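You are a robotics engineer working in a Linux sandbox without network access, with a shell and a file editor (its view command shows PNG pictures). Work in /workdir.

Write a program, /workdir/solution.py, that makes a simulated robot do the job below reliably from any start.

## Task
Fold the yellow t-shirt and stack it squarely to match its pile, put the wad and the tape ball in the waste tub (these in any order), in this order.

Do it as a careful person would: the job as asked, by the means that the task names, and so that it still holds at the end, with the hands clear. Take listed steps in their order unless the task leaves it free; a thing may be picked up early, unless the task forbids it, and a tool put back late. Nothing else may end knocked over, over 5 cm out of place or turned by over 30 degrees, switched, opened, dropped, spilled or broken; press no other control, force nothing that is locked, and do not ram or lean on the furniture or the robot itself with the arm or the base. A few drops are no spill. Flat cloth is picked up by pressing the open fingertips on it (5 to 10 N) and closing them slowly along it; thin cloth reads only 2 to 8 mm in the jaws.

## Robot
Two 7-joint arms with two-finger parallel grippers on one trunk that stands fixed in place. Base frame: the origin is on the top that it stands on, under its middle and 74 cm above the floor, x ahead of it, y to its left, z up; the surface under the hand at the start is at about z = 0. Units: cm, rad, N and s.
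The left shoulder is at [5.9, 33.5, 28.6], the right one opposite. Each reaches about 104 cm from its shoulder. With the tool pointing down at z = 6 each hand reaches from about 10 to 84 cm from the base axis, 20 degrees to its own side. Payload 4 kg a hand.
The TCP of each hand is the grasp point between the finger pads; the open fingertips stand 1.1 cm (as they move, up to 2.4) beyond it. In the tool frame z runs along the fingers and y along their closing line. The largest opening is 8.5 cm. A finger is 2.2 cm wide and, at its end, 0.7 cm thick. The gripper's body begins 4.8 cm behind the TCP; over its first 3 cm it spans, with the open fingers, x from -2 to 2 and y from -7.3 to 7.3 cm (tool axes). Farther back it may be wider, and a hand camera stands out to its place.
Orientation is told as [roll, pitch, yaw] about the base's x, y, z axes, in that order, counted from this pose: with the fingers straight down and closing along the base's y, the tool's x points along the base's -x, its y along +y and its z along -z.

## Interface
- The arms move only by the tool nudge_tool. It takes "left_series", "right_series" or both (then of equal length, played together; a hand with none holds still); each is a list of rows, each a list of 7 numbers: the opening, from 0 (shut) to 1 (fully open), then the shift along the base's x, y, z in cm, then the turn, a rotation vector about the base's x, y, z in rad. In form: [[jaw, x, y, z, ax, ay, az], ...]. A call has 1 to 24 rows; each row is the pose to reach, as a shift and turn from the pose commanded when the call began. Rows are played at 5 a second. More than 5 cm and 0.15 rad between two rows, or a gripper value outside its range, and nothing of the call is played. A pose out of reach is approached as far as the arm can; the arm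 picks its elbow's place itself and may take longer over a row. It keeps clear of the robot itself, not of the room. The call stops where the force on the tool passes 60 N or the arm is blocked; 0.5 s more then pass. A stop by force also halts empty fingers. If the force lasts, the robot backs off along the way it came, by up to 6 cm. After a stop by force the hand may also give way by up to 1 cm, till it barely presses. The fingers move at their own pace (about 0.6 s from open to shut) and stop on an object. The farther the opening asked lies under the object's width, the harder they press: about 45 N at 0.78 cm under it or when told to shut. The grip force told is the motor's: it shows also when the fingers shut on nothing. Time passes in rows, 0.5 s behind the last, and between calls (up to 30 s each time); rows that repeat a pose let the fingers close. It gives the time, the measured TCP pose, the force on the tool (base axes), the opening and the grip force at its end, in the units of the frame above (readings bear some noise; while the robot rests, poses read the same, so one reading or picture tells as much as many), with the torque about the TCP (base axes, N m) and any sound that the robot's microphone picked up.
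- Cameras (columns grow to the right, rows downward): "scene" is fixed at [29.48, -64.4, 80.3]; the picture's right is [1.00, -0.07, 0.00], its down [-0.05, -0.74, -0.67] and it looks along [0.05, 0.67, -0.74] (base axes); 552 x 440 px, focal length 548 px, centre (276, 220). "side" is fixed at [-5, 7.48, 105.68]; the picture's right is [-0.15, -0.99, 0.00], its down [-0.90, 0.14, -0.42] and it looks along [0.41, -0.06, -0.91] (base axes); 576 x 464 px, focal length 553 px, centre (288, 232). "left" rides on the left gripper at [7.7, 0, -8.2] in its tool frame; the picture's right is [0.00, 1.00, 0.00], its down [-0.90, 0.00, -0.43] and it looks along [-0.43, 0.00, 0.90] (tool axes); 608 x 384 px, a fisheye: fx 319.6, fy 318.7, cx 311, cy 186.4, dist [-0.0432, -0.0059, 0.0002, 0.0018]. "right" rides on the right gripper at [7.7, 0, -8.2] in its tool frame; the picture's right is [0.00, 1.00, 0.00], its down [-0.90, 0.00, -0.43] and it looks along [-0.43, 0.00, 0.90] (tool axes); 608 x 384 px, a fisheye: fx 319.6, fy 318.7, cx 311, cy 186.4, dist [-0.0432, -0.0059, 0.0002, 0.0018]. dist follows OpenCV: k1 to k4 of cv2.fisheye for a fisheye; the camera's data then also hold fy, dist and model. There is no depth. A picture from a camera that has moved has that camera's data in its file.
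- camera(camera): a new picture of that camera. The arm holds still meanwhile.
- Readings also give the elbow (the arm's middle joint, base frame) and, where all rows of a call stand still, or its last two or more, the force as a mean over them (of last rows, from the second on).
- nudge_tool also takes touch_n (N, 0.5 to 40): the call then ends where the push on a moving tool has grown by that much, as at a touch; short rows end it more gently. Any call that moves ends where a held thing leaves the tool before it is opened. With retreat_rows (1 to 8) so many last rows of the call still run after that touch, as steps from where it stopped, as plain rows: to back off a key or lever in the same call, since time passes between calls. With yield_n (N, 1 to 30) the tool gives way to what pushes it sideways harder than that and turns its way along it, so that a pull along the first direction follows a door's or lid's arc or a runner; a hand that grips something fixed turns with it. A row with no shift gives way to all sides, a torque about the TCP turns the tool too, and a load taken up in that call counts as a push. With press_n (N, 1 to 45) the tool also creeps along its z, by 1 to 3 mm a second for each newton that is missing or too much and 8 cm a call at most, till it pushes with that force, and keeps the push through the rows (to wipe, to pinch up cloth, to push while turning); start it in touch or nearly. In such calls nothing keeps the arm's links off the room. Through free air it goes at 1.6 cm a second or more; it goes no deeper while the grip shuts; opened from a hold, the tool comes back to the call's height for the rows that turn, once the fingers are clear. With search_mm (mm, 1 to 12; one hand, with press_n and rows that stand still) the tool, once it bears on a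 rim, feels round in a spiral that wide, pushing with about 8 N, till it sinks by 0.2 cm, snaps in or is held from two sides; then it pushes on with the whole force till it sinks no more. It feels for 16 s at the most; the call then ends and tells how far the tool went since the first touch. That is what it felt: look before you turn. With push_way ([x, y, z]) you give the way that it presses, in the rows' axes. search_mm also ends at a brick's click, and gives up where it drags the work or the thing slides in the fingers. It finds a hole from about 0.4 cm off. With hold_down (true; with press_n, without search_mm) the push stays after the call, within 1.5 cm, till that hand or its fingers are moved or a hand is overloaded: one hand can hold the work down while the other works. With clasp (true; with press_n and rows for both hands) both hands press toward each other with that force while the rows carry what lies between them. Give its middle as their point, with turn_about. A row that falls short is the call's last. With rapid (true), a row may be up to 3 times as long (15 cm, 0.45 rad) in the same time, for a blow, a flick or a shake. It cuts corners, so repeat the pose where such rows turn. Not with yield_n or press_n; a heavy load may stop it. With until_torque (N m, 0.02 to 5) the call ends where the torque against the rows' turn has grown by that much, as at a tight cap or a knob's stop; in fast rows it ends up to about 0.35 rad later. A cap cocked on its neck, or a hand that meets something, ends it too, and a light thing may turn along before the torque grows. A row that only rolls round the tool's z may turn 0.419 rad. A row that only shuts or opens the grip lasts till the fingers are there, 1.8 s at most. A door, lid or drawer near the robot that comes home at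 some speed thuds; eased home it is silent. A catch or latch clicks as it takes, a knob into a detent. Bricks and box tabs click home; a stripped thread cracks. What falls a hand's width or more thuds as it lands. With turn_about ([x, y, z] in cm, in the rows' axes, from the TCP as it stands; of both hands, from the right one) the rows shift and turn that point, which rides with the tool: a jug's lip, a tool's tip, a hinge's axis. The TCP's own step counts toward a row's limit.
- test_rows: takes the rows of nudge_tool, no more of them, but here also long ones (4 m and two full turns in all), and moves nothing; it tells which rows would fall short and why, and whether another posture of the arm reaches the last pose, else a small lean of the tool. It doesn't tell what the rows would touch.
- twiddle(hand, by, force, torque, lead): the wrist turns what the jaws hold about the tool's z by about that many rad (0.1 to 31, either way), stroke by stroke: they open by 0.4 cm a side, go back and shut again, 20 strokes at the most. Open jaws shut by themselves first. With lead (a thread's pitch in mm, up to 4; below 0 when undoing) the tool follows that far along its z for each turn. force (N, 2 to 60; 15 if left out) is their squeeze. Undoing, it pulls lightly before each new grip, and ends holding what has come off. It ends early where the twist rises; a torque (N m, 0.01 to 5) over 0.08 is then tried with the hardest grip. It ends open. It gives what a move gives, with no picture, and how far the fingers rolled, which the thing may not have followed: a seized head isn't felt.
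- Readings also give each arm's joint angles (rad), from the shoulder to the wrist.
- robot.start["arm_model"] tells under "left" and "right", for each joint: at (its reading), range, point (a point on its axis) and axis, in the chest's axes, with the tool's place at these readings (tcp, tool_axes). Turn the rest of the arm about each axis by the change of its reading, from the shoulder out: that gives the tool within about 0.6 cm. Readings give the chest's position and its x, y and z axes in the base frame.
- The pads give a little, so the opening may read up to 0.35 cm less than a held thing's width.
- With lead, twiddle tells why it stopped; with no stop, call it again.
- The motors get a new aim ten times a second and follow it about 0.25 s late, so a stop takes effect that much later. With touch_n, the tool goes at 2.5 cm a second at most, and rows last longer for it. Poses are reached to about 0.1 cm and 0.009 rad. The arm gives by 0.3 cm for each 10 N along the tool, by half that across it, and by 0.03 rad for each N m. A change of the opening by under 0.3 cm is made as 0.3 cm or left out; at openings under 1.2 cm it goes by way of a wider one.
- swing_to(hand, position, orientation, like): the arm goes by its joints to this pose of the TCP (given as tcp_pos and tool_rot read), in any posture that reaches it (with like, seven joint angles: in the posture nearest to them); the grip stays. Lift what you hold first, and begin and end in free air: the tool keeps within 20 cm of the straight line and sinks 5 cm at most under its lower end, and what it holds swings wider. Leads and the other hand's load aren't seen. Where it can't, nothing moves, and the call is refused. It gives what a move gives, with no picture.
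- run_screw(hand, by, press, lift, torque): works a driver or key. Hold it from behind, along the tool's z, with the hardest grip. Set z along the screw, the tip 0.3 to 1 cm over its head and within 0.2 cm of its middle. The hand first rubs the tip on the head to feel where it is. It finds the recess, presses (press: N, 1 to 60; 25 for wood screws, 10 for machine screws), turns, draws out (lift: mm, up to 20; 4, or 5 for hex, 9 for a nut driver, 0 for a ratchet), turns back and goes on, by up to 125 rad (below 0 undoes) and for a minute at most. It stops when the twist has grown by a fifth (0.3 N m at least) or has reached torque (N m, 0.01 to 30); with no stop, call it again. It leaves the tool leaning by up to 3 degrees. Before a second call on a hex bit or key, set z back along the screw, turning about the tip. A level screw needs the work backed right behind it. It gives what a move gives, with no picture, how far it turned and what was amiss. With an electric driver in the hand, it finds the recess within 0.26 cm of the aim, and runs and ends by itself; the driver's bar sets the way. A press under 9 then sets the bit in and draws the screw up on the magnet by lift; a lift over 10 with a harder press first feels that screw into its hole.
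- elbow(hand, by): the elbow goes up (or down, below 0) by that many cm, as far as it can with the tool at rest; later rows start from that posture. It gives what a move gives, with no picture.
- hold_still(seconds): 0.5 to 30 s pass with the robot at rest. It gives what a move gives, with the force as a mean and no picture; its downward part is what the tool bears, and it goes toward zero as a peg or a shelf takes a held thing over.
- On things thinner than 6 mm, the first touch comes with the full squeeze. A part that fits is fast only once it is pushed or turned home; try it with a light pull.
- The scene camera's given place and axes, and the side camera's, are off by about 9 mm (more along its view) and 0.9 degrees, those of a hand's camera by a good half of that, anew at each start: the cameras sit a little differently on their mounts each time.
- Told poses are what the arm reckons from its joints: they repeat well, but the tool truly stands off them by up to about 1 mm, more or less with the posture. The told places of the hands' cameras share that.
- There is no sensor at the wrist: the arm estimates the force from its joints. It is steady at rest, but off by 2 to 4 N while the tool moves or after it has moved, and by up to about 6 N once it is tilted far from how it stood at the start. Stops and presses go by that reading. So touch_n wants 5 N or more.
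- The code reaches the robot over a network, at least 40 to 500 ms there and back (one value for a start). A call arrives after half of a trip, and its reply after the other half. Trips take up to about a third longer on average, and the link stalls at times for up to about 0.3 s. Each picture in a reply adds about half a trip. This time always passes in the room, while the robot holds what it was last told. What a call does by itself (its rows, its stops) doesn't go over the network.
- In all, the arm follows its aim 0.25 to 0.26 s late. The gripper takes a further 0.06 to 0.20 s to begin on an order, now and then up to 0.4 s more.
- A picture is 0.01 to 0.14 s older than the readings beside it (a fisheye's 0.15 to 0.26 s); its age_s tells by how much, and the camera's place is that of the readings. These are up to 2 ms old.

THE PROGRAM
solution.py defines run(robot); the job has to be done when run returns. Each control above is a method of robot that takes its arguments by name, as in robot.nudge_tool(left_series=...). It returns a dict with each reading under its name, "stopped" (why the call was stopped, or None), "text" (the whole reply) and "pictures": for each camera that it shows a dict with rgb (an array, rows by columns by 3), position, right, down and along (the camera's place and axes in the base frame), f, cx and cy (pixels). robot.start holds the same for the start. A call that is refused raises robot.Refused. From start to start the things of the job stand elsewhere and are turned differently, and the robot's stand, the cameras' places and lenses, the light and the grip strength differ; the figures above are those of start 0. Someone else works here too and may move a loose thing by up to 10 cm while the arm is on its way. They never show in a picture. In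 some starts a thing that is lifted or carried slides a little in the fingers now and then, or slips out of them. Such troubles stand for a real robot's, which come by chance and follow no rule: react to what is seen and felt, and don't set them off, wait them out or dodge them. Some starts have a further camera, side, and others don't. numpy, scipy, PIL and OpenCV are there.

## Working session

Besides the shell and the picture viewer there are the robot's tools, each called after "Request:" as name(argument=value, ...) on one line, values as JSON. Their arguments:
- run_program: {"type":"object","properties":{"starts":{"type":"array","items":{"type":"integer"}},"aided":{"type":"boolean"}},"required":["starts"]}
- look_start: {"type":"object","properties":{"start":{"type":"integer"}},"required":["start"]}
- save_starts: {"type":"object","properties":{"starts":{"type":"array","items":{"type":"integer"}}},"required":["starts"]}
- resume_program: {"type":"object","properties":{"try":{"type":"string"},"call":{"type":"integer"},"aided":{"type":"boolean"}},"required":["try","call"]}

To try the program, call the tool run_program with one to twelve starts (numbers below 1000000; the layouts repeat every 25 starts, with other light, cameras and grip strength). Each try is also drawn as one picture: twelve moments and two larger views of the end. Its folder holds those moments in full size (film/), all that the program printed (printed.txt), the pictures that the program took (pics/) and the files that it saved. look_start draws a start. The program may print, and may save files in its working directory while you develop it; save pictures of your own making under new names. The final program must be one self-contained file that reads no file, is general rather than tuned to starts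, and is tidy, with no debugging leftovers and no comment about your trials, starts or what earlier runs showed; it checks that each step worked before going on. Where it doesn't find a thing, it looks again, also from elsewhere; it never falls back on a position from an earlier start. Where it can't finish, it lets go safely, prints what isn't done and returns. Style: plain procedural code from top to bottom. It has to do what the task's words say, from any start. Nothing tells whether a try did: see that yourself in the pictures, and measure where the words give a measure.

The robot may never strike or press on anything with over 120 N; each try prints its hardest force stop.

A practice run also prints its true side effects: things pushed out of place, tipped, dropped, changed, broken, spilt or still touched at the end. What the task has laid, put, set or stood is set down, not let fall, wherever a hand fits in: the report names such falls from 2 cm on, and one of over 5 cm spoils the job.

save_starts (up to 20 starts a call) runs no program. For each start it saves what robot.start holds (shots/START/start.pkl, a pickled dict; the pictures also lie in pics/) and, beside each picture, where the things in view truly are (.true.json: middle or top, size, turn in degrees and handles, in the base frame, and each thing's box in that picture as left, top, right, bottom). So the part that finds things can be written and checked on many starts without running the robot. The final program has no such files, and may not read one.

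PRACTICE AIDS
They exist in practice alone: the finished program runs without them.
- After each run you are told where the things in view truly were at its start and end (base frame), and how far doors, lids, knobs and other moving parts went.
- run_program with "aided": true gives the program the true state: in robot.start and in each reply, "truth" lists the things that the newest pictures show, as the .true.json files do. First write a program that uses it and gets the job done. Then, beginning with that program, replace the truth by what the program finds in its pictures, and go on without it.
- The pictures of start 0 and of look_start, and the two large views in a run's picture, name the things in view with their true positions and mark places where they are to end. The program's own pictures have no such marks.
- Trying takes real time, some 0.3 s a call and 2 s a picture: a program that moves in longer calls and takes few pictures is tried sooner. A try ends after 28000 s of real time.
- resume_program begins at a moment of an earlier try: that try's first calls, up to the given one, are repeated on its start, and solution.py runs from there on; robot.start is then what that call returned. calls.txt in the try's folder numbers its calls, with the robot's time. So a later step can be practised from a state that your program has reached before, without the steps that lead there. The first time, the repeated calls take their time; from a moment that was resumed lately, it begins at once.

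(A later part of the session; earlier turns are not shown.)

View /workdir/v/side0.png

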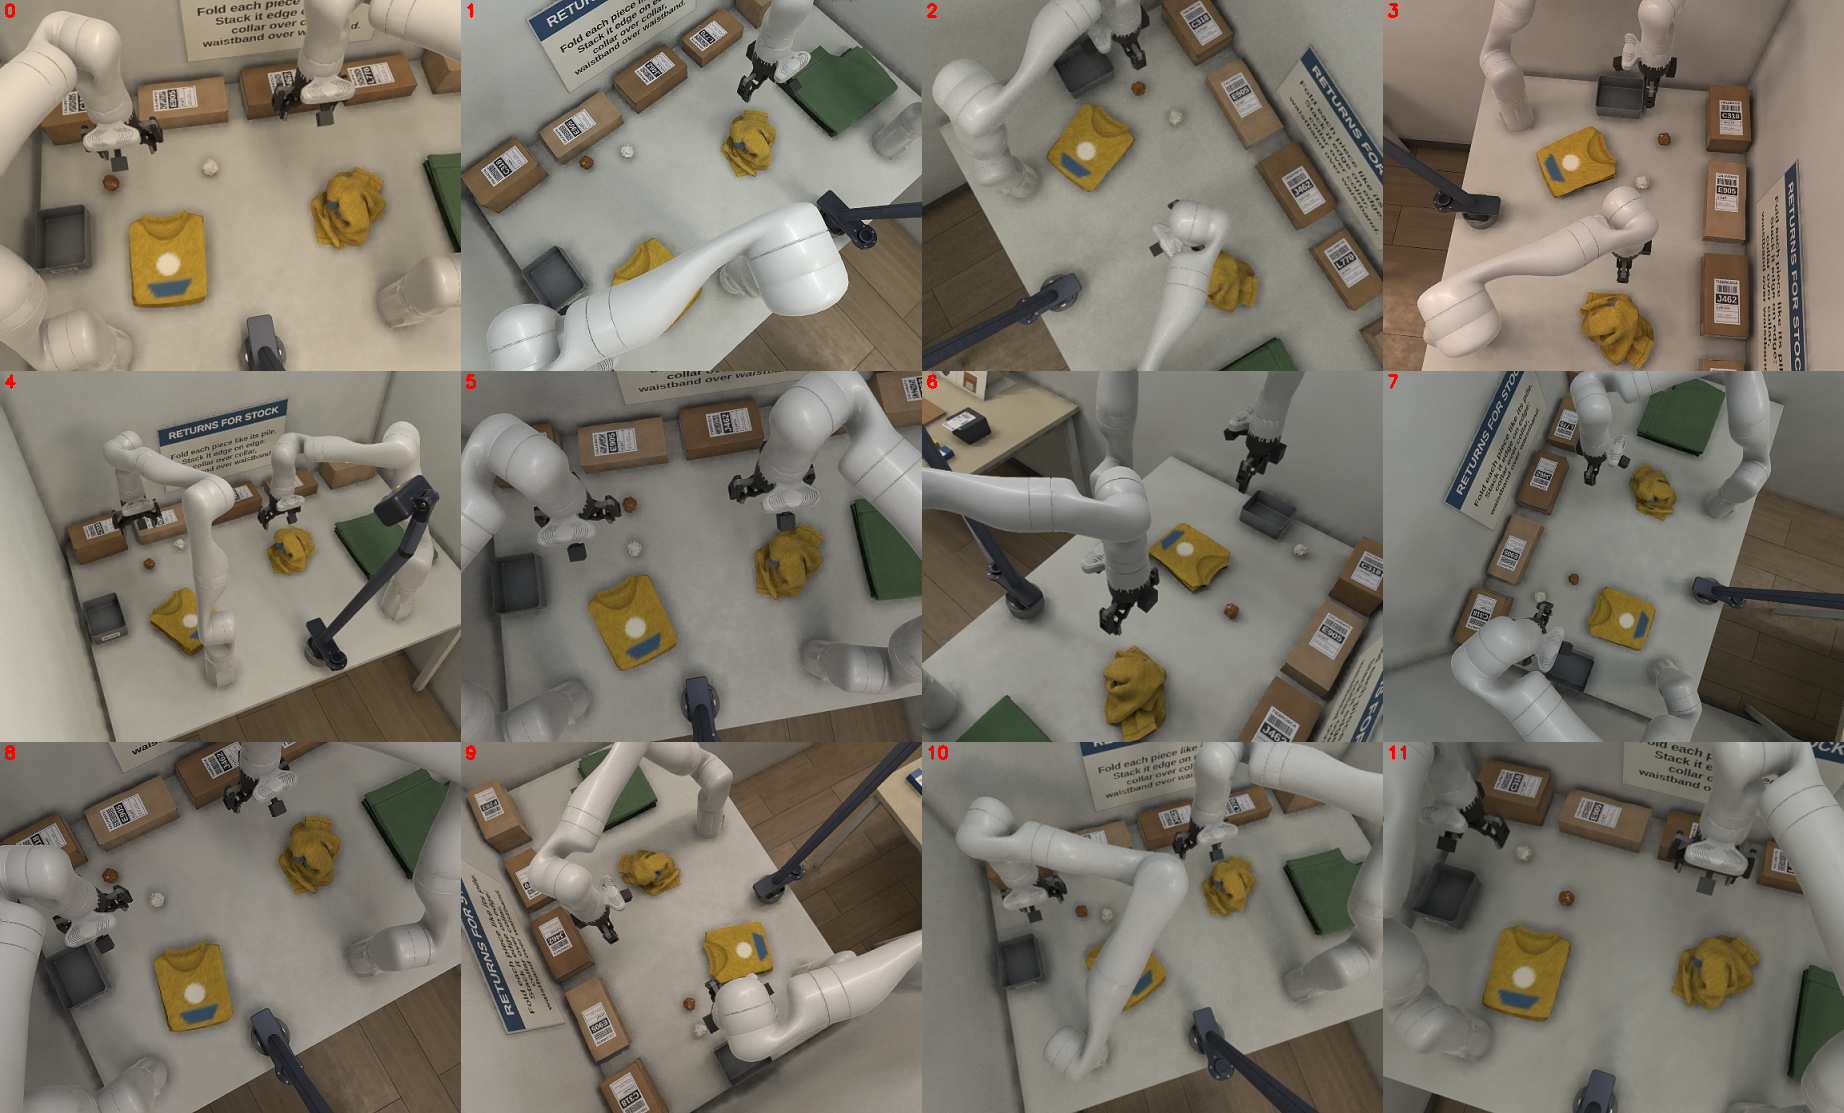

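View /workdir/v/side12.png

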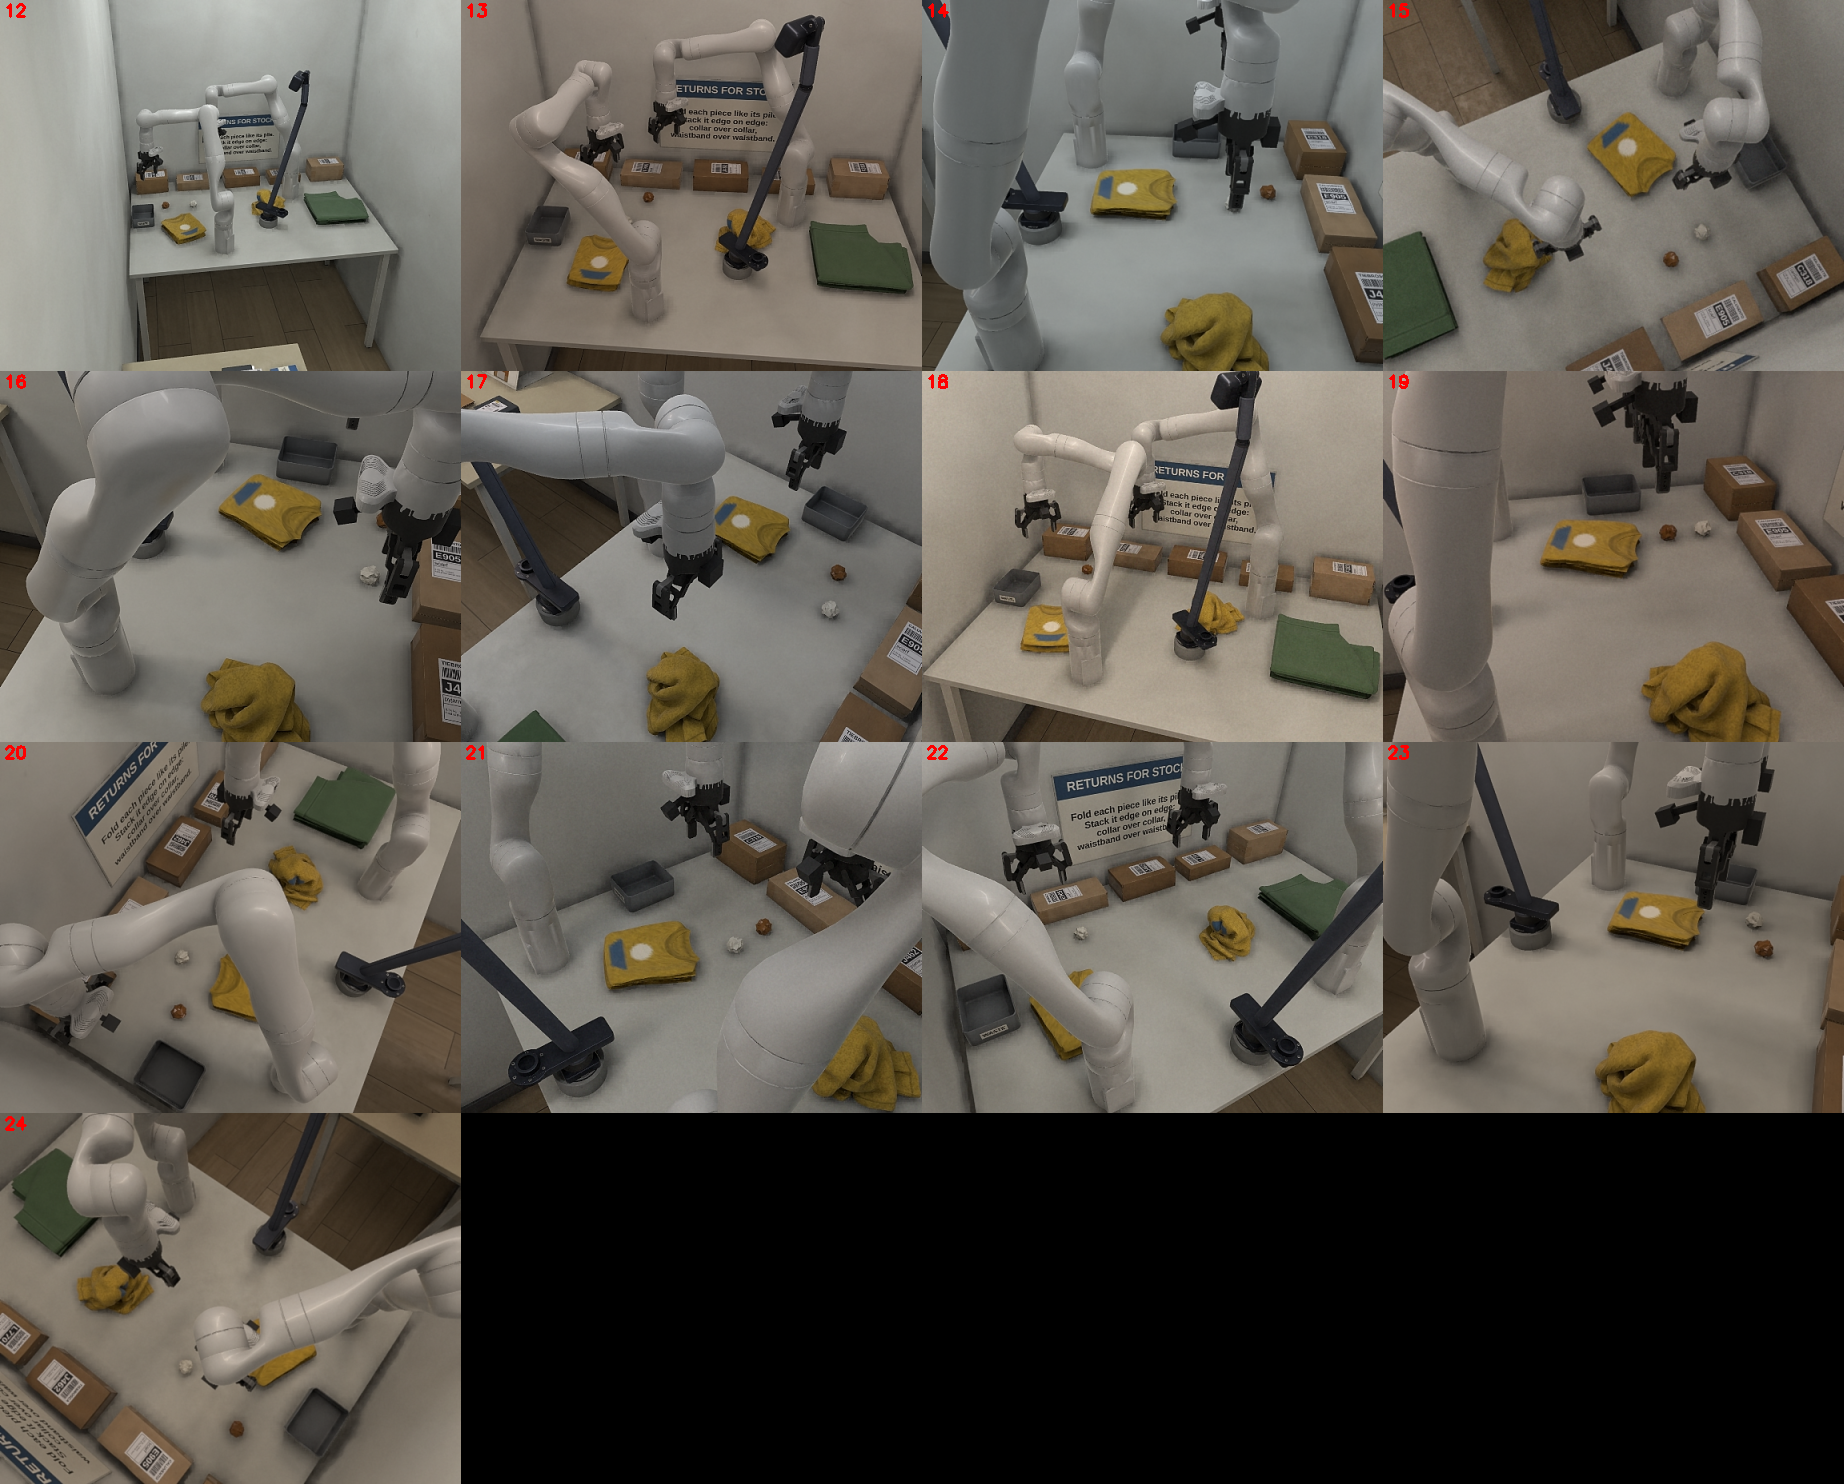

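```bash
cd /workdir && cat > tr.py <<'E'
import json,glob,pickle,numpy as np
def truth(i):
    out={}
    for f in glob.glob(f'shots/{i}/pics/*.true.json'):
        for t in json.load(open(f))['things']:
            t=dict(t);t.pop('box',None)
            out[(t['name'],tuple(t.get('centre',t.get('top'))))]=t
    return list(out.values())
if __name__=='__main__':
  for i in range(30):
    T=truth(i)
    d=pickle.load(open(f'shots/{i}/start.pkl','rb'))
    s=[t for t in T if t['name']=='yellow t-shirt'][0]
    c=np.array(s['centre'])
    rel=np.array(s['own_corners']+[s['neck']])-c
    a=np.degrees(np.arctan2(rel[:,1],rel[:,0]));r=np.hypot(rel[:,0],rel[:,1])
    p=[t for t in T if t['name']=='folded yellow t-shirt']
    p=max(p,key=lambda t:t['centre'][2])
    g=lambda n:[t['centre'][:2] for t in T if t['name']==n and 'centre' in t]
    print(i,s['centre'],s['top_z'],r.round(1),((a-a[4])%360).round(),a[4].round(),'pile',p['centre'],p['yaw'],p['size'],'tub',g('waste tub'),g('wad'),g('tape ball'))
E
python3 tr.py; python3 -c "
from tr import *
for i in (0,1,2,3,7,13):
  print(i)
  for t in truth(i):
    if 'parcel' in t['name'] or 'yellow' not in t['name']: print('  ',t)
for i in range(40):
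    d=pickle.load(open(f'shots/{i}/start.pkl','rb'))
    P=d['pictures']
    print(i,[(c,P[c]['position'].round().tolist(),P[c]['rgb'].shape[:2],round(P[c]['f'])) for c in P if c!='left'],P['right'].get('model'),d['chest position'])
"; python3 -c "import numpy,scipy,cv2;print(numpy.__version__,scipy.__version__,cv2.__version__)"; ls $(python3 -c "import numpy,os;print(os.path.dirname(os.path.dirname(numpy.__file__)))")
```

```text
0 [31.3, -27.7, 3.2] 11.1 [ 8.   0.8 11.   9.4  8.7] [198. 168. 312. 141.   0.] -11.0 pile [25.5, 18.2, 3.1] -92.0 [18.9, 22.9, 2.1] tub [[33.0, 42.7]] [[47.7, 5.3]] [[47.2, 31.3]]
1 [34.8, 1.6, 3.2] 11.1 [ 8.   0.8 11.   9.4  8.6] [199. 171. 312. 141.   0.] -20.0 pile [19.6, 51.5, 3.1] -81.0 [18.9, 22.9, 2.1] tub [[38.0, 72.7]] [[57.2, 33.8]] [[62.6, 46.0]]
2 [40.2, -19.0, 3.2] 11.1 [ 7.9  0.7 11.1  9.5  8.7] [198. 164. 312. 141.   0.] -17.0 pile [28.6, 31.7, 3.1] -67.0 [18.9, 22.9, 2.1] tub [[38.0, 52.7]] [[53.9, 27.0]] [[48.9, 39.9]]
3 [43.6, -28.7, 3.2] 11.1 [ 7.9  0.7 11.1  9.4  8.7] [199. 169. 312. 142.   0.] -5.0 pile [27.2, 19.1, 3.1] -60.0 [18.9, 22.9, 2.1] tub [[38.0, 42.7]] [[47.8, 14.3]] [[53.4, 29.9]]
4 [42.6, -10.1, 3.2] 11.1 [ 7.9  0.8 11.1  9.5  8.7] [198. 165. 311. 140.   0.] -15.0 pile [28.2, 36.9, 3.1] -64.0 [18.9, 22.9, 2.1] tub [[38.0, 62.7]] [[61.4, 28.4]] [[56.5, 42.0]]
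5 [32.8, -30.0, 3.2] 11.1 [ 7.9  0.8 11.   9.4  8.7] [198. 164. 312. 140.   0.] -14.0 pile [23.9, 14.2, 3.1] -72.0 [18.9, 22.9, 2.1] tub [[38.0, 42.7]] [[43.0, 11.4]] [[55.6, 10.8]]
6 [40.8, 0.6, 3.2] 11.1 [ 7.9  0.8 11.   9.5  8.7] [197. 166. 312. 140.   0.] -9.0 pile [27.6, 42.7, 3.1] -95.0 [18.9, 22.9, 2.1] tub [[38.0, 72.7]] [[53.5, 67.0]] [[47.8, 34.6]]
7 [31.7, -29.7, 3.2] 11.1 [ 8.   0.8 11.   9.5  8.7] [198. 167. 312. 141.   0.] -10.0 pile [27.1, 20.3, 3.1] -90.0 [18.9, 22.9, 2.1] tub [[38.0, 42.7]] [[57.9, 23.5]] [[48.4, 12.9]]
8 [38.6, -34.3, 3.2] 11.1 [ 7.9  0.7 11.1  9.5  8.7] [199. 173. 311. 141.   0.] -9.0 pile [21.4, 11.7, 3.1] -105.0 [18.9, 22.9, 2.1] tub [[38.0, 37.7]] [[47.3, 10.3]] [[59.7, 18.8]]
9 [34.2, -27.6, 3.2] 11.1 [ 8.   0.8 11.1  9.5  8.7] [198. 169. 312. 141.   0.] -12.0 pile [22.0, 13.5, 3.1] -106.0 [18.9, 22.9, 2.1] tub [[38.0, 42.7]] [[45.9, 29.9]] [[44.7, 20.7]]
10 [44.5, -24.7, 3.2] 11.1 [ 8.   0.8 11.1  9.4  8.6] [198. 167. 312. 140.   0.] -11.0 pile [27.7, 17.0, 3.1] -67.0 [18.9, 22.9, 2.1] tub [[38.0, 47.7]] [[46.5, 18.3]] [[50.2, 25.9]]
11 [39.0, -19.1, 3.2] 11.1 [ 7.9  0.8 11.   9.6  8.7] [197. 164. 311. 140.   0.] -7.0 pile [25.5, 25.7, 3.1] -85.0 [18.9, 22.9, 2.1] tub [[38.0, 52.7]] [[56.7, 39.1]] [[47.0, 23.1]]
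12 [9.7, -13.9, 3.2] 11.1 [ 8.   0.8 11.   9.5  8.6] [199. 167. 312. 141.   0.] -63.0 pile [33.3, 32.7, 3.1] -111.0 [18.9, 22.9, 2.1] tub [[57.1, 38.7]] [[44.6, 10.9]] [[56.5, 21.5]]
13 [9.3, -12.2, 3.2] 11.1 [ 7.9  0.7 11.1  9.5  8.7] [199. 167. 312. 141.   0.] -61.0 pile [31.0, 33.1, 3.1] -138.0 [18.9, 22.9, 2.1] tub [[57.1, 38.7]] [[42.3, 15.0]] [[48.6, 0.7]]
14 [41.5, -28.4, 3.2] 11.1 [ 7.9  0.7 11.1  9.5  8.7] [198. 168. 312. 141.   0.] -22.0 pile [21.8, 14.9, 3.1] -86.0 [18.9, 22.9, 2.1] tub [[38.0, 42.7]] [[47.9, 13.1]] [[57.7, 19.2]]
15 [34.5, -28.7, 3.2] 11.1 [ 7.9  0.7 11.   9.5  8.7] [198. 167. 312. 141.   0.] -21.0 pile [22.4, 11.5, 3.1] -72.0 [18.9, 22.9, 2.1] tub [[38.0, 42.7]] [[51.0, 19.1]] [[53.9, 7.9]]
16 [34.4, -34.3, 3.2] 11.1 [ 8.   0.8 11.   9.5  8.7] [198. 168. 312. 140.   0.] -11.0 pile [27.5, 16.7, 3.1] -113.0 [18.9, 22.9, 2.1] tub [[33.0, 37.7]] [[52.4, 2.5]] [[55.0, 20.8]]
17 [38.9, 2.3, 3.2] 11.1 [ 7.9  0.7 11.   9.5  8.7] [198. 165. 312. 140.   0.] -11.0 pile [21.3, 52.1, 3.1] -84.0 [18.9, 22.9, 2.1] tub [[38.0, 72.7]] [[53.1, 42.5]] [[49.3, 54.5]]
18 [9.1, -13.4, 3.2] 11.1 [ 7.9  0.7 11.1  9.4  8.7] [199. 168. 311. 140.   0.] -62.0 pile [30.6, 34.5, 3.1] -118.0 [18.9, 22.9, 2.1] tub [[57.1, 38.7]] [[47.8, 20.5]] [[58.5, 10.4]]
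19 [42.4, -27.9, 3.2] 11.1 [ 7.8  0.7 11.1  9.4  8.7] [198. 159. 312. 140.   0.] -13.0 pile [30.0, 19.3, 3.1] -108.0 [18.9, 22.9, 2.1] tub [[38.0, 42.7]] [[58.3, 23.2]] [[49.2, 22.8]]
20 [30.0, -23.8, 3.2] 11.1 [ 7.9  0.8 11.   9.4  8.7] [198. 167. 312. 140.   0.] -10.0 pile [25.6, 16.4, 3.1] -80.0 [18.9, 22.9, 2.1] tub [[33.0, 47.7]] [[48.1, 18.4]] [[40.1, 32.7]]
21 [45.1, -29.0, 3.2] 11.1 [ 7.9  0.8 11.   9.5  8.6] [198. 163. 311. 140.   0.] -13.0 pile [26.8, 18.5, 3.1] -111.0 [18.9, 22.9, 2.1] tub [[38.0, 42.7]] [[46.1, 10.0]] [[56.4, 10.9]]
22 [34.4, -18.8, 3.2] 11.1 [ 7.9  0.8 11.   9.5  8.7] [198. 165. 311. 140.   0.] -15.0 pile [28.7, 33.0, 3.1] -83.0 [18.9, 22.9, 2.1] tub [[38.0, 52.7]] [[56.3, 22.1]] [[60.2, 34.3]]
23 [41.8, -28.4, 3.2] 11.1 [ 7.9  0.8 11.   9.5  8.7] [198. 165. 312. 140.   0.] -15.0 pile [26.4, 18.4, 3.1] -82.0 [18.9, 22.9, 2.1] tub [[38.0, 42.7]] [[48.8, 28.2]] [[52.8, 17.6]]
24 [43.1, -29.3, 3.2] 11.1 [ 7.9  0.8 11.1  9.4  8.6] [198. 166. 312. 140.   0.] -16.0 pile [27.9, 20.5, 3.1] -113.0 [18.9, 22.9, 2.1] tub [[38.0, 42.7]] [[48.5, 4.1]] [[53.2, 26.6]]
25 [31.3, -27.7, 3.2] 11.1 [ 8.   0.8 11.   9.4  8.7] [198. 168. 312. 141.   0.] -11.0 pile [25.5, 18.2, 3.1] -92.0 [18.9, 22.9, 2.1] tub [[33.0, 42.7]] [[47.7, 5.3]] [[47.2, 31.3]]
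26 [34.8, 1.6, 3.2] 11.1 [ 8.   0.8 11.   9.4  8.6] [199. 171. 312. 141.   0.] -20.0 pile [19.6, 51.5, 3.1] -81.0 [18.9, 22.9, 2.1] tub [[38.0, 72.7]] [[57.2, 33.8]] [[62.6, 46.0]]
27 [40.2, -19.0, 3.2] 11.1 [ 7.9  0.7 11.1  9.5  8.7] [198. 164. 312. 141.   0.] -17.0 pile [28.6, 31.7, 3.1] -67.0 [18.9, 22.9, 2.1] tub [[38.0, 52.7]] [[53.9, 27.0]] [[48.9, 39.9]]
28 [43.6, -28.7, 3.2] 11.1 [ 7.9  0.7 11.1  9.4  8.7] [199. 169. 312. 142.   0.] -5.0 pile [27.2, 19.1, 3.1] -60.0 [18.9, 22.9, 2.1] tub [[38.0, 42.7]] [[47.8, 14.3]] [[53.4, 29.9]]
29 [42.6, -10.1, 3.2] 11.1 [ 7.9  0.8 11.1  9.5  8.7] [198. 165. 311. 140.   0.] -15.0 pile [28.2, 36.9, 3.1] -64.0 [18.9, 22.9, 2.1] tub [[38.0, 62.7]] [[61.4, 28.4]] [[56.5, 42.0]]
0
   {'name': 'wad', 'centre': [47.7, 5.3, 1.8], 'size': [4.3, 4.2, 3.6], 'yaw': 180.0, 'tilt': 0, 'foot_top_z': [0.0, 3.6]}
   {'name': 'waste tub', 'top': [33.0, 42.7, 0.4], 'size': [11.0, 14.0], 'yaw': -90.0}
   {'name': 'tape ball', 'centre': [47.2, 31.3, 1.7], 'size': [4.4, 4.6, 3.5], 'yaw': 174.0, 'tilt': 0, 'foot_top_z': [0.0, 3.5]}
   {'name': 'waste tub', 'centre': [33.0, 42.7, 3.0], 'size': [12.0, 15.0, 6.0], 'yaw': -90.0, 'tilt': 0, 'foot_top_z': [0.0, 6.0]}
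   {'name': 'returned parcel', 'centre': [67.6, -18.0, 3.8], 'size': [22.0, 12.0, 7.5], 'yaw': -89.0, 'tilt': 0, 'foot_top_z': [0.0, 7.5]}
   {'name': 'returned parcel', 'centre': [67.6, 10.0, 3.0], 'size': [24.0, 11.5, 6.0], 'yaw': -91.0, 'tilt': 0, 'foot_top_z': [0.0, 6.0]}
   {'name': 'returned parcel', 'centre': [67.6, 37.0, 5.0], 'size': [19.0, 12.0, 10.0], 'yaw': -88.0, 'tilt': 0, 'foot_top_z': [0.0, 10.0]}
1
   {'name': 'wad', 'centre': [57.2, 33.8, 1.8], 'size': [4.3, 4.2, 3.6], 'yaw': -113.0, 'tilt': 0, 'foot_top_z': [0.0, 3.6]}
   {'name': 'waste tub', 'top': [38.0, 72.7, 0.4], 'size': [11.0, 14.0], 'yaw': -90.0}
   {'name': 'tape ball', 'centre': [62.6, 46.0, 1.7], 'size': [4.4, 4.6, 3.5], 'yaw': 3.0, 'tilt': 0, 'foot_top_z': [0.0, 3.5]}
   {'name': 'waste tub', 'centre': [38.0, 72.7, 3.0], 'size': [12.0, 15.0, 6.0], 'yaw': -90.0, 'tilt': 0, 'foot_top_z': [0.0, 6.0]}
   {'name': 'green shorts', 'centre': [30.1, -34.2, 4.0], 'corners': [[35.7, -52.6, 3.3], [46.2, -21.1, 3.9], [18.5, -20.6, 3.9], [17.3, -49.0, 3.3]], 'top_z': 5.5, 'own_corners': [[35.7, -52.6, 3.3], [37.3, -50.8, 4.2], [45.3, -39.5, 3.3], [45.3, -40.5, 4.3]], 'lies_open': 0.33, 'neck': [46.1, -21.5, 4.9]}
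   {'name': 'returned parcel', 'centre': [72.6, 12.0, 3.8], 'size': [22.0, 12.0, 7.5], 'yaw': -89.0, 'tilt': 0, 'foot_top_z': [0.0, 7.5]}
2
   {'name': 'wad', 'centre': [53.9, 27.0, 1.8], 'size': [4.3, 4.2, 3.6], 'yaw': 176.0, 'tilt': 0, 'foot_top_z': [0.0, 3.6]}
   {'name': 'waste tub', 'top': [38.0, 52.7, 0.4], 'size': [11.0, 14.0], 'yaw': -90.0}
   {'name': 'tape ball', 'centre': [48.9, 39.9, 1.7], 'size': [4.4, 4.6, 3.5], 'yaw': 150.0, 'tilt': 0, 'foot_top_z': [0.0, 3.5]}
   {'name': 'waste tub', 'centre': [38.0, 52.7, 3.0], 'size': [12.0, 15.0, 6.0], 'yaw': -90.0, 'tilt': 0, 'foot_top_z': [0.0, 6.0]}
   {'name': 'returned parcel', 'centre': [72.6, 47.0, 5.0], 'size': [19.0, 12.0, 10.0], 'yaw': -88.0, 'tilt': 0, 'foot_top_z': [0.0, 10.0]}
   {'name': 'returned parcel', 'centre': [72.6, -8.0, 3.8], 'size': [22.0, 12.0, 7.5], 'yaw': -89.0, 'tilt': 0, 'foot_top_z': [0.0, 7.5]}
3
   {'name': 'wad', 'centre': [47.8, 14.3, 1.8], 'size': [4.3, 4.2, 3.6], 'yaw': 6.0, 'tilt': 0, 'foot_top_z': [0.0, 3.6]}
   {'name': 'waste tub', 'top': [38.0, 42.7, 0.4], 'size': [11.0, 14.0], 'yaw': -90.0}
   {'name': 'tape ball', 'centre': [53.4, 29.9, 1.7], 'size': [4.4, 4.6, 3.5], 'yaw': 92.0, 'tilt': 0, 'foot_top_z': [0.0, 3.5]}
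   {'name': 'waste tub', 'centre': [38.0, 42.7, 3.0], 'size': [12.0, 15.0, 6.0], 'yaw': -90.0, 'tilt': 0, 'foot_top_z': [0.0, 6.0]}
   {'name': 'returned parcel', 'centre': [72.6, -18.0, 3.8], 'size': [22.0, 12.0, 7.5], 'yaw': -89.0, 'tilt': 0, 'foot_top_z': [0.0, 7.5]}
   {'name': 'returned parcel', 'centre': [72.6, 37.0, 5.0], 'size': [19.0, 12.0, 10.0], 'yaw': -88.0, 'tilt': 0, 'foot_top_z': [0.0, 10.0]}
   {'name': 'returned parcel', 'centre': [72.6, 10.0, 3.0], 'size': [24.0, 11.5, 6.0], 'yaw': -91.0, 'tilt': 0, 'foot_top_z': [0.0, 6.0]}
7
   {'name': 'wad', 'centre': [57.9, 23.5, 1.8], 'size': [4.3, 4.2, 3.6], 'yaw': 177.0, 'tilt': 0, 'foot_top_z': [0.0, 3.6]}
   {'name': 'waste tub', 'top': [38.0, 42.7, 0.4], 'size': [11.0, 14.0], 'yaw': -90.0}
   {'name': 'tape ball', 'centre': [48.4, 12.9, 1.7], 'size': [4.4, 4.6, 3.5], 'yaw': -97.0, 'tilt': 0, 'foot_top_z': [0.0, 3.5]}
   {'name': 'returned parcel', 'centre': [72.6, -18.0, 3.8], 'size': [22.0, 12.0, 7.5], 'yaw': -89.0, 'tilt': 0, 'foot_top_z': [0.0, 7.5]}
   {'name': 'waste tub', 'centre': [38.0, 42.7, 3.0], 'size': [12.0, 15.0, 6.0], 'yaw': -90.0, 'tilt': 0, 'foot_top_z': [0.0, 6.0]}
   {'name': 'returned parcel', 'centre': [72.6, -45.0, 2.8], 'size': [20.0, 11.0, 5.5], 'yaw': -88.0, 'tilt': 0, 'foot_top_z': [0.0, 5.5]}
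   {'name': 'returned parcel', 'centre': [72.6, 37.0, 5.0], 'size': [19.0, 12.0, 10.0], 'yaw': -88.0, 'tilt': 0, 'foot_top_z': [0.0, 10.0]}
   {'name': 'returned parcel', 'centre': [72.6, 10.0, 3.0], 'size': [24.0, 11.5, 6.0], 'yaw': -91.0, 'tilt': 0, 'foot_top_z': [0.0, 6.0]}
13
   {'name': 'wad', 'centre': [42.3, 15.0, 1.8], 'size': [4.3, 4.2, 3.6], 'yaw': -69.0, 'tilt': 0, 'foot_top_z': [0.0, 3.6]}
   {'name': 'waste tub', 'top': [57.1, 38.7, 0.4], 'size': [11.0, 14.0], 'yaw': -135.0}
   {'name': 'tape ball', 'centre': [48.6, 0.7, 1.7], 'size': [4.4, 4.6, 3.5], 'yaw': 28.0, 'tilt': 0, 'foot_top_z': [0.0, 3.5]}
   {'name': 'returned parcel', 'centre': [58.4, -8.9, 3.0], 'size': [24.0, 11.5, 6.0], 'yaw': -136.0, 'tilt': 0, 'foot_top_z': [0.0, 6.0]}
   {'name': 'returned parcel', 'centre': [38.6, -28.7, 3.8], 'size': [22.0, 12.0, 7.5], 'yaw': -134.0, 'tilt': 0, 'foot_top_z': [0.0, 7.5]}
   {'name': 'waste tub', 'centre': [57.1, 38.7, 3.0], 'size': [12.0, 15.0, 6.0], 'yaw': -135.0, 'tilt': 0, 'foot_top_z': [0.0, 6.0]}
   {'name': 'returned parcel', 'centre': [77.5, 10.2, 5.0], 'size': [19.0, 12.0, 10.0], 'yaw': -133.0, 'tilt': 0, 'foot_top_z': [0.0, 10.0]}
0 [('scene', [29.0, -64.0, 80.0], (440, 552), 548), ('right', [36.0, -15.0, 38.0], (384, 608), 320), ('side', [-5.0, 7.0, 106.0], (464, 576), 553)] fisheye [-0.0, 0.0, 28.58]
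1 [('scene', [65.0, -30.0, 92.0], (440, 552), 488), ('right', [30.0, 1.0, 38.0], (384, 608), 320), ('side', [9.0, 48.0, 111.0], (464, 576), 460)] fisheye [0.01, 0.01, 28.58]
2 [('scene', [51.0, -47.0, 92.0], (440, 552), 474), ('right', [30.0, -4.0, 37.0], (384, 608), 320), ('side', [28.0, -4.0, 148.0], (464, 576), 637)] fisheye [-0.01, -0.0, 28.6]
3 [('scene', [3.0, 0.0, 107.0], (440, 552), 460), ('right', [36.0, -14.0, 37.0], (384, 608), 320), ('side', [42.0, -39.0, 139.0], (464, 576), 592)] fisheye [0.01, 0.01, 28.56]
4 [('scene', [67.0, -34.0, 95.0], (440, 552), 495), ('right', [30.0, -1.0, 34.0], (384, 608), 320), ('side', [-63.0, 58.0, 153.0], (464, 576), 637)] fisheye [0.01, 0.0, 28.61]
5 [('scene', [36.0, -70.0, 71.0], (440, 552), 464), ('right', [34.0, -19.0, 45.0], (384, 608), 320), ('side', [21.0, -0.0, 111.0], (464, 576), 500)] fisheye [0.0, -0.01, 28.59]
6 [('scene', [-67.0, 63.0, 93.0], (440, 552), 567), ('right', [30.0, 5.0, 38.0], (384, 608), 320), ('side', [64.0, -21.0, 98.0], (464, 576), 488)] fisheye [0.01, 0.0, 28.59]
7 [('scene', [67.0, -45.0, 92.0], (440, 552), 472), ('right', [42.0, -21.0, 35.0], (384, 608), 320), ('side', [32.0, 16.0, 112.0], (464, 576), 366)] fisheye [0.01, -0.0, 28.59]
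8 [('scene', [-14.0, -68.0, 113.0], (440, 552), 604), ('right', [42.0, -21.0, 35.0], (384, 608), 320), ('side', [15.0, 4.0, 110.0], (464, 576), 498)] fisheye [0.01, 0.01, 28.56]
9 [('scene', [32.0, -67.0, 78.0], (440, 552), 507), ('right', [46.0, -10.0, 35.0], (384, 608), 320), ('side', [44.0, 21.0, 111.0], (464, 576), 396)] fisheye [-0.01, -0.01, 28.57]
10 [('scene', [26.0, -67.0, 71.0], (440, 552), 556), ('right', [37.0, -10.0, 37.0], (384, 608), 320), ('side', [0.0, 16.0, 106.0], (464, 576), 423)] fisheye [0.0, 0.01, 28.58]
11 [('scene', [61.0, -40.0, 95.0], (440, 552), 470), ('right', [38.0, -8.0, 44.0], (384, 608), 320), ('side', [4.0, -3.0, 108.0], (464, 576), 538)] fisheye [-0.01, -0.03, 28.56]
12 [('scene', [-21.0, 69.0, 124.0], (440, 552), 564), ('right', [38.0, -8.0, 40.0], (384, 608), 320), ('side', [-120.0, 201.0, 157.0], (464, 576), 637)] fisheye [0.02, 0.01, 28.59]
13 [('scene', [-14.0, 10.0, 146.0], (440, 552), 604), ('right', [38.0, -7.0, 36.0], (384, 608), 320), ('side', [-79.0, 90.0, 125.0], (464, 576), 637)] fisheye [0.01, 0.02, 28.57]
14 [('scene', [65.0, -68.0, 121.0], (440, 552), 604), ('right', [35.0, -17.0, 37.0], (384, 608), 320), ('side', [35.0, -73.0, 69.0], (464, 576), 510)] fisheye [-0.01, 0.0, 28.58]
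15 [('scene', [8.0, 3.0, 108.0], (440, 552), 470), ('right', [36.0, -16.0, 39.0], (384, 608), 320), ('side', [64.0, -16.0, 141.0], (464, 576), 637)] fisheye [-0.0, 0.01, 28.59]
16 [('scene', [-30.0, -70.0, 104.0], (440, 552), 604), ('right', [42.0, -22.0, 38.0], (384, 608), 320), ('side', [38.0, -68.0, 81.0], (464, 576), 576)] fisheye [0.0, -0.01, 28.58]
17 [('scene', [-24.0, 51.0, 91.0], (440, 552), 394), ('right', [29.0, 6.0, 41.0], (384, 608), 320), ('side', [64.0, -26.0, 94.0], (464, 576), 544)] fisheye [-0.01, -0.0, 28.57]
18 [('scene', [-27.0, 70.0, 66.0], (440, 552), 375), ('right', [30.0, -4.0, 37.0], (384, 608), 320), ('side', [-103.0, 73.0, 109.0], (464, 576), 637)] fisheye [0.02, -0.01, 28.6]
19 [('scene', [66.0, -41.0, 96.0], (440, 552), 468), ('right', [29.0, -7.0, 42.0], (384, 608), 320), ('side', [19.0, -74.0, 67.0], (464, 576), 596)] fisheye [0.01, 0.0, 28.58]
20 [('scene', [29.0, -58.0, 86.0], (440, 552), 578), ('right', [37.0, -10.0, 40.0], (384, 608), 320), ('side', [18.0, 44.0, 106.0], (464, 576), 462)] fisheye [0.01, -0.0, 28.58]
21 [('scene', [66.0, -43.0, 92.0], (440, 552), 461), ('right', [35.0, -17.0, 43.0], (384, 608), 320), ('side', [-6.0, -49.0, 80.0], (464, 576), 546)] fisheye [0.01, 0.01, 28.59]
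22 [('scene', [67.0, -57.0, 78.0], (440, 552), 480), ('right', [37.0, -10.0, 39.0], (384, 608), 320), ('side', [-31.0, 44.0, 78.0], (464, 576), 460)] fisheye [-0.0, 0.02, 28.59]
23 [('scene', [1.0, -51.0, 85.0], (440, 552), 505), ('right', [37.0, -12.0, 40.0], (384, 608), 320), ('side', [55.0, -73.0, 66.0], (464, 576), 559)] fisheye [0.0, 0.0, 28.58]
24 [('scene', [44.0, -68.0, 74.0], (440, 552), 476), ('right', [29.0, -10.0, 43.0], (384, 608), 320), ('side', [49.0, 21.0, 110.0], (464, 576), 452)] fisheye [-0.0, -0.0, 28.58]
25 [('scene', [62.0, -43.0, 91.0], (440, 552), 503), ('right', [36.0, -14.0, 37.0], (384, 608), 320), ('side', [-15.0, -62.0, 119.0], (464, 576), 637)] fisheye [0.01, 0.0, 28.57]
26 [('scene', [-36.0, 51.0, 77.0], (440, 552), 388), ('right', [30.0, 3.0, 38.0], (384, 608), 320), ('side', [-95.0, 66.0, 121.0], (464, 576), 637)] fisheye [0.0, -0.01, 28.58]
27 [('scene', [67.0, -42.0, 90.0], (440, 552), 494), ('right', [30.0, -0.0, 45.0], (384, 608), 320), ('side', [51.0, 10.0, 113.0], (464, 576), 437)] fisheye [-0.01, 0.02, 28.59]
28 [('scene', [19.0, -74.0, 66.0], (440, 552), 508), ('right', [29.0, -9.0, 45.0], (384, 608), 320), ('side', [66.0, -16.0, 105.0], (464, 576), 433)] fisheye [-0.0, 0.0, 28.6]
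29 [('scene', [-46.0, 58.0, 114.0], (440, 552), 582), ('right', [30.0, 2.0, 45.0], (384, 608), 320), ('side', [66.0, -41.0, 89.0], (464, 576), 528)] fisheye [-0.0, 0.02, 28.57]
30 [('scene', [67.0, -75.0, 113.0], (440, 552), 604), ('right', [41.0, -25.0, 40.0], (384, 608), 320), ('side', [39.0, -9.0, 111.0], (464, 576), 449)] fisheye [0.01, -0.0, 28.57]
31 [('scene', [49.0, -41.0, 85.0], (440, 552), 504), ('right', [30.0, 5.0, 36.0], (384, 608), 320), ('side', [-73.0, 56.0, 87.0], (464, 576), 588)] fisheye [0.0, -0.02, 28.6]
32 [('scene', [-3.0, -52.0, 82.0], (440, 552), 490), ('right', [36.0, -15.0, 41.0], (384, 608), 320), ('side', [67.0, -41.0, 95.0], (464, 576), 490)] fisheye [-0.01, -0.0, 28.57]
33 [('scene', [20.0, -78.0, 64.0], (440, 552), 578), ('right', [40.0, -26.0, 42.0], (384, 608), 320), ('side', [27.0, -5.0, 112.0], (464, 576), 433)] fisheye [0.01, -0.01, 28.57]
34 [('scene', [59.0, -66.0, 122.0], (440, 552), 604), ('right', [35.0, -16.0, 39.0], (384, 608), 320), ('side', [4.0, -57.0, 83.0], (464, 576), 453)] fisheye [-0.0, -0.01, 28.57]
35 [('scene', [57.0, -51.0, 86.0], (440, 552), 456), ('right', [37.0, -10.0, 38.0], (384, 608), 320), ('side', [6.0, 2.0, 144.0], (464, 576), 637)] fisheye [-0.01, -0.01, 28.59]
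36 [('scene', [67.0, -43.0, 91.0], (440, 552), 465), ('right', [30.0, -1.0, 44.0], (384, 608), 320), ('side', [64.0, 40.0, 107.0], (464, 576), 492)] fisheye [0.01, -0.0, 28.59]
37 [('scene', [-12.0, 80.0, 67.0], (440, 552), 388), ('right', [38.0, -5.0, 36.0], (384, 608), 320), ('side', [24.0, -34.0, 149.0], (464, 576), 637)] fisheye [-0.01, -0.0, 28.6]
38 [('scene', [-23.0, 105.0, 91.0], (440, 552), 552), ('right', [29.0, -8.0, 42.0], (384, 608), 320), ('side', [63.0, 28.0, 147.0], (464, 576), 478)] fisheye [-0.01, -0.01, 28.59]
39 [('scene', [17.0, -73.0, 64.0], (440, 552), 517), ('right', [35.0, -18.0, 43.0], (384, 608), 320), ('side', [18.0, -13.0, 109.0], (464, 576), 357)] fisheye [-0.01, 0.01, 28.58]
2.3.5 1.16.1 4.12.0
OpenGL
PIL
__pycache__
absl
absl_py-2.2.2.dist-info
etils
etils-1.12.0.dist-info
fsspec
fsspec-2024.12.0.dist-info
glfw
glfw-2.10.0.dist-info
importlib_resources
importlib_resources-6.4.4.dist-info
mujoco
mujoco-3.10.0.dist-info
mujoco.libs
numpy
numpy-2.3.5.dist-info
numpy.libs
pillow-12.3.0.dist-info
pillow.libs
pyopengl-3.1.10.dist-info
scipy
scipy-1.16.1.dist-info
scipy.libs
typing_extensions-4.15.0.dist-info
typing_extensions.py
zipp
zipp-3.21.0.dist-info
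```

```bash
cd /workdir && cat > lib.py <<'E'
import time, pickle
import numpy as np, cv2
from scipy.spatial.transform import Rotation as Rot
R0=np.diag([-1.,1.,-1.])
S={'n':0}
def init(robot):
    S['robot']=robot; S['r']=robot.start; S['t0']=time.time()
    S['jaw']={h:(1.0 if robot.start[h+'_width']>8 else (0.0 if robot.start[h+'_grasp_force']>10 else robot.start[h+'_width']/8.5)) for h in('left','right')}
def pos(h): return np.array(S['r'][h+'_tcp_pos'],float)
def rot(h): return Rot.from_euler('xyz',S['r'][h+'_tool_rot'])
def ori(yaw=0,pitch=0,roll=0): return Rot.from_euler('xyz',[roll,pitch,yaw],degrees=True)
def log(tag):
    r=S['r']
    print(f"{tag}: t={r['time_s']:.1f} wall={time.time()-S['t0']:.0f} stop={r['stopped']}",*[f"| {h[0]} {r[h+'_tcp_pos']} {np.degrees(r[h+'_tool_rot']).round().tolist()} F{r[h+'_contact_force']} w{r[h+'_width']}" for h in('left','right')])
def nudge(**k):
    S['r']=S['robot'].nudge_tool(**k); return S['r']
def path(ways,step=4.5,turn=0.14,**k):
    """ways: hand -> list of (pos,rot,jaw); None keeps"""
    cur={h:(pos(h),rot(h),S['jaw'][h]) for h in ways}
    seq={h:[] for h in ways}
    for i in range(len(next(iter(ways.values())))):
        nx={h:tuple(c if w is None else w for w,c in zip(ways[h][i],cur[h])) for h in ways}
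        n=max(1,max(int(np.ceil(max(np.linalg.norm(np.array(nx[h][0])-cur[h][0])/step,(nx[h][1]*cur[h][1].inv()).magnitude()/turn))) for h in ways))
        for h in ways:
            rv=(nx[h][1]*cur[h][1].inv()).as_rotvec()
            for j in range(1,n+1):
                seq[h].append((cur[h][0]+(np.array(nx[h][0])-cur[h][0])*j/n,Rot.from_rotvec(rv*j/n)*cur[h][1],cur[h][2]+(nx[h][2]-cur[h][2])*j/n))
            cur[h]=(np.array(nx[h][0],float),nx[h][1],nx[h][2])
    return play(seq,**k)
def play(seq,**k):
    N=len(next(iter(seq.values())))
    base={h:(pos(h),rot(h)) for h in seq}
    for a in range(0,N,24):
        args={h+'_series':[[float(np.clip(j,0,1)),*map(float,p-base[h][0]),*map(float,(r*base[h][1].inv()).as_rotvec())] for p,r,j in seq[h][a:a+24]] for h in seq}
        nudge(**args,**k)
        for h in seq:
            l=seq[h][a:a+24][-1]; base[h]=l[:2]; S['jaw'][h]=l[2]
        if S['r']['stopped']: break
    return S['r']
def go(h,p=None,r=None,j=None,**k): return path({h:[(p,r,j)]},**k)
def snap(cam,tag=''):
    r=S['robot'].camera(camera=cam); p=r['pictures'][cam]
    S['n']+=1
    p=dict(p); p['truth']=r.get('truth'); p['read']={k:v for k,v in r.items() if k not in('pictures','truth','text')}
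    if r.get('truth') is not None: S['truth']=r['truth']
    pickle.dump(p,open(f"s{S['n']:03d}_{cam}_{tag}.pkl",'wb'))
    return p
def shirt():
    T=S.get('truth') or []
    if isinstance(T,dict): T=T.get('things',[])
    for t in T:
        if t['name']=='yellow t-shirt': return t
CAM=np.array([7.7,0,-8.2])
def cam_pose(eye,yaw=0,tilt=0):
    r=ori(yaw,25.7-tilt)
    return np.array(eye,float)-r.apply(R0@CAM),r
E
cat > solution.py <<'E'
import sys,os
sys.path.insert(0,'/workdir')
from lib import *
def run(robot):
    init(robot)
    print(os.getcwd(),os.listdir('.'))
    print(robot.start.get('truth'))
    S['truth']=robot.start.get('truth')
    c=np.array(shirt()['centre'])
    p,r=cam_pose([c[0],c[1],60]); R=go('right',p,r); log('up'); print(R['text'],R.keys(),R['pictures'].keys())
    snap('right');log('snap')
    p,r=cam_pose([c[0],c[1],28]); go('right',p,r); log('low')
    snap('right');log('snap')
    for yaw in (60,-60):
        d=np.array([np.cos(np.radians(yaw)),np.sin(np.radians(yaw)),0])
        p,r=cam_pose(c-d*16+[0,0,22],yaw,30); go('right',p,r); log('low')
        snap('right');log('snap')
    print(robot.test_rows(right_series=[[1,0,0,60,0,0,0],[1,0,0,80,0,0,0]]))
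E
```

```text
(no output)
```

Request:
run_program(starts=[3], aided=true)

```text
start 3: the program ran to its end; ended at 11 s after 9 calls; force stops 0; side effects: none; picture: runs/003_start3/film.png
truly, at the start (base frame, cm): yellow t-shirt middle [43.6, -28.7, 3.2], its own corners (two of the hem, then the upper outer ends) [[35.9, -30.6, 0.1], [42.9, -28.5, 0.1], [50.2, -37.6, 0.1], [36.8, -22.2, 0.1]], the middle of its top edge [52.3, -29.5, 0.5], 20% lying open; wad middle [47.8, 14.3, 1.8], turned 6.0 degrees; waste tub top [38.0, 42.7, 0.4], turned -90.0 degrees; tape ball middle [53.4, 29.9, 1.7], turned 92.0 degrees; waste tub middle [38.0, 42.7, 3.0], turned -90.0 degrees; folded yellow t-shirt middle [27.2, 19.1, 3.1], turned -60.0 degrees; returned parcel middle [72.6, -18.0, 3.8], turned -89.0 degrees; folded yellow t-shirt middle [26.8, 18.9, 1.0], turned -62.0 degrees; returned parcel middle [72.6, 37.0, 5.0], turned -88.0 degrees; returned parcel middle [72.6, 10.0, 3.0], turned -91.0 degrees
truly, at the end (base frame, cm): yellow t-shirt middle [43.6, -28.7, 3.2], its own corners (two of the hem, then the upper outer ends) [[35.9, -30.6, 0.1], [42.9, -28.5, 0.1], [50.2, -37.6, 0.1], [36.8, -22.2, 0.1]], the middle of its top edge [52.3, -29.5, 0.5], 20% lying open; wad middle [47.8, 14.3, 1.8], turned 6.0 degrees; waste tub top [38.0, 42.7, 0.4], turned -90.0 degrees; tape ball middle [53.4, 29.9, 1.7], turned 92.0 degrees; waste tub middle [38.0, 42.7, 3.0], turned -90.0 degrees; returned parcel middle [72.6, -18.0, 3.8], turned -89.0 degrees; folded yellow t-shirt middle [27.2, 19.1, 3.1], turned -60.0 degrees; folded yellow t-shirt middle [26.8, 18.9, 1.0], turned -62.0 degrees; returned parcel middle [72.6, 37.0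, 5.0], turned -88.0 degrees; returned parcel middle [72.6, -45.0, 2.8], turned -88.0 degrees; returned parcel middle [72.6, 10.0, 3.0], turned -91.0 degrees
: t=7.2 wall=11 stop=None | l [46.38, 28.25, 32.6] [0.0, 0.0, -0.0] F[-0.1, -0.4, -0.2] w8.51 | r [39.78, -35.38, 17.69] [0.0, -5.0, 60.0] F[1.7, 0.6, 1.1] w8.51
low: t=10.9 wall=14 stop=None | l [46.38, 28.26, 32.6] [0.0, 0.0, -0.0] F[0.0, -0.3, -0.2] w8.51 | r [39.77, -22.0, 17.56] [-0.0, -4.0, -60.0] F[-0.4, 1.2, 0.1] w8.51
snap: t=10.9 wall=16 stop=None | l [46.38, 28.26, 32.6] [0.0, 0.0, -0.0] F[0.0, -0.3, -0.2] w8.51 | r [39.77, -22.0, 17.56] [-0.0, -4.0, -60.0] F[-0.4, 1.2, 0.1] w8.51
{'stopped': None, 'text': 'right hand would fall short: row 1, 2 (row 1: joint 6 at its end (1 is at the shoulder); short by 24.4 cm and 0.0 rad; no clear posture reaches the last pose from here)', 'right hand would fall short': 'row 1, 2 (row 1: joint 6 at its end (1 is at the shoulder); short by 24.4 cm and 0.0 rad; no clear posture reaches the last pose from here)', 'truth': [{'name': 'yellow t-shirt', 'centre': [43.6, -28.7, 3.2], 'corners': [[50.4, -39.5, 0.9], [54.2, -31.3, 0.2], [34.8, -20.2, 0.3], [32.8, -25.5, 0.4]], 'top_z': 11.1, 'own_corners': [[35.9, -30.6, 0.1], [42.9, -28.5, 0.1], [50.2, -37.6, 0.1], [36.8, -22.2, 0.1]], 'lies_open': 0.2, 'neck': [52.3, -29.5, 0.5]}, {'name': 'wad', 'centre': [47.8, 14.3, 1.8], 'size': [4.3, 4.2, 3.6], 'yaw': 6.0, 'tilt': 0, 'foot_top_z': [0.0, 3.6]}, {'name': 'waste tub', 'top': [38.0, 42.7, 0.4], 'size': [11.0, 14.0], 'yaw': -90.0}, {'name': 'tape ball', 'centre': [53.4, 29.9, 1.7], 'size': [4.4, 4.6, 3.5], 'yaw': 92.0, 'tilt': 0, 'foot_top_z': [0.0, 3.5]}, {'name': 'waste tub', 'centre': [38.0, 42.7, 3.0], 'size': [12.0, 15.0, 6.0], 'yaw': -90.0, 'tilt': 0, 'foot_top_z': [0.0,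 6.0]}, {'name': 'returned parcel', 'centre': [72.6, -18.0, 3.8], 'size': [22.0, 12.0, 7.5], 'yaw': -89.0, 'tilt': 0, 'foot_top_z': [0.0, 7.5]}, {'name': 'folded yellow t-shirt', 'centre': [27.2, 19.1, 3.1], 'size': [18.9, 22.9, 2.1], 'yaw': -60.0, 'tilt': 0, 'foot_top_z': [2.1, 4.2]}, {'name': 'folded yellow t-shirt', 'centre': [26.8, 18.9, 1.0], 'size': [18.9, 22.9, 2.1], 'yaw': -62.0, 'tilt': 0, 'foot_top_z': [-0.2, 2.2]}, {'name': 'returned parcel', 'centre': [72.6, 37.0, 5.0], 'size': [19.0, 12.0, 10.0], 'yaw': -88.0, 'tilt': 0, 'foot_top_z': [0.0, 10.0]}, {'name': 'returned parcel', 'centre': [72.6, -45.0, 2.8], 'size': [20.0, 11.0, 5.5], 'yaw': -88.0, 'tilt': 0, 'foot_top_z': [0.0, 5.5]}, {'name': 'returned parcel', 'centre': [72.6, 10.0, 3.0], 'size': [24.0, 11.5, 6.0], 'yaw': -91.0, 'tilt': 0, 'foot_top_z': [0.0, 6.0]}], 'pictures': {}}
```

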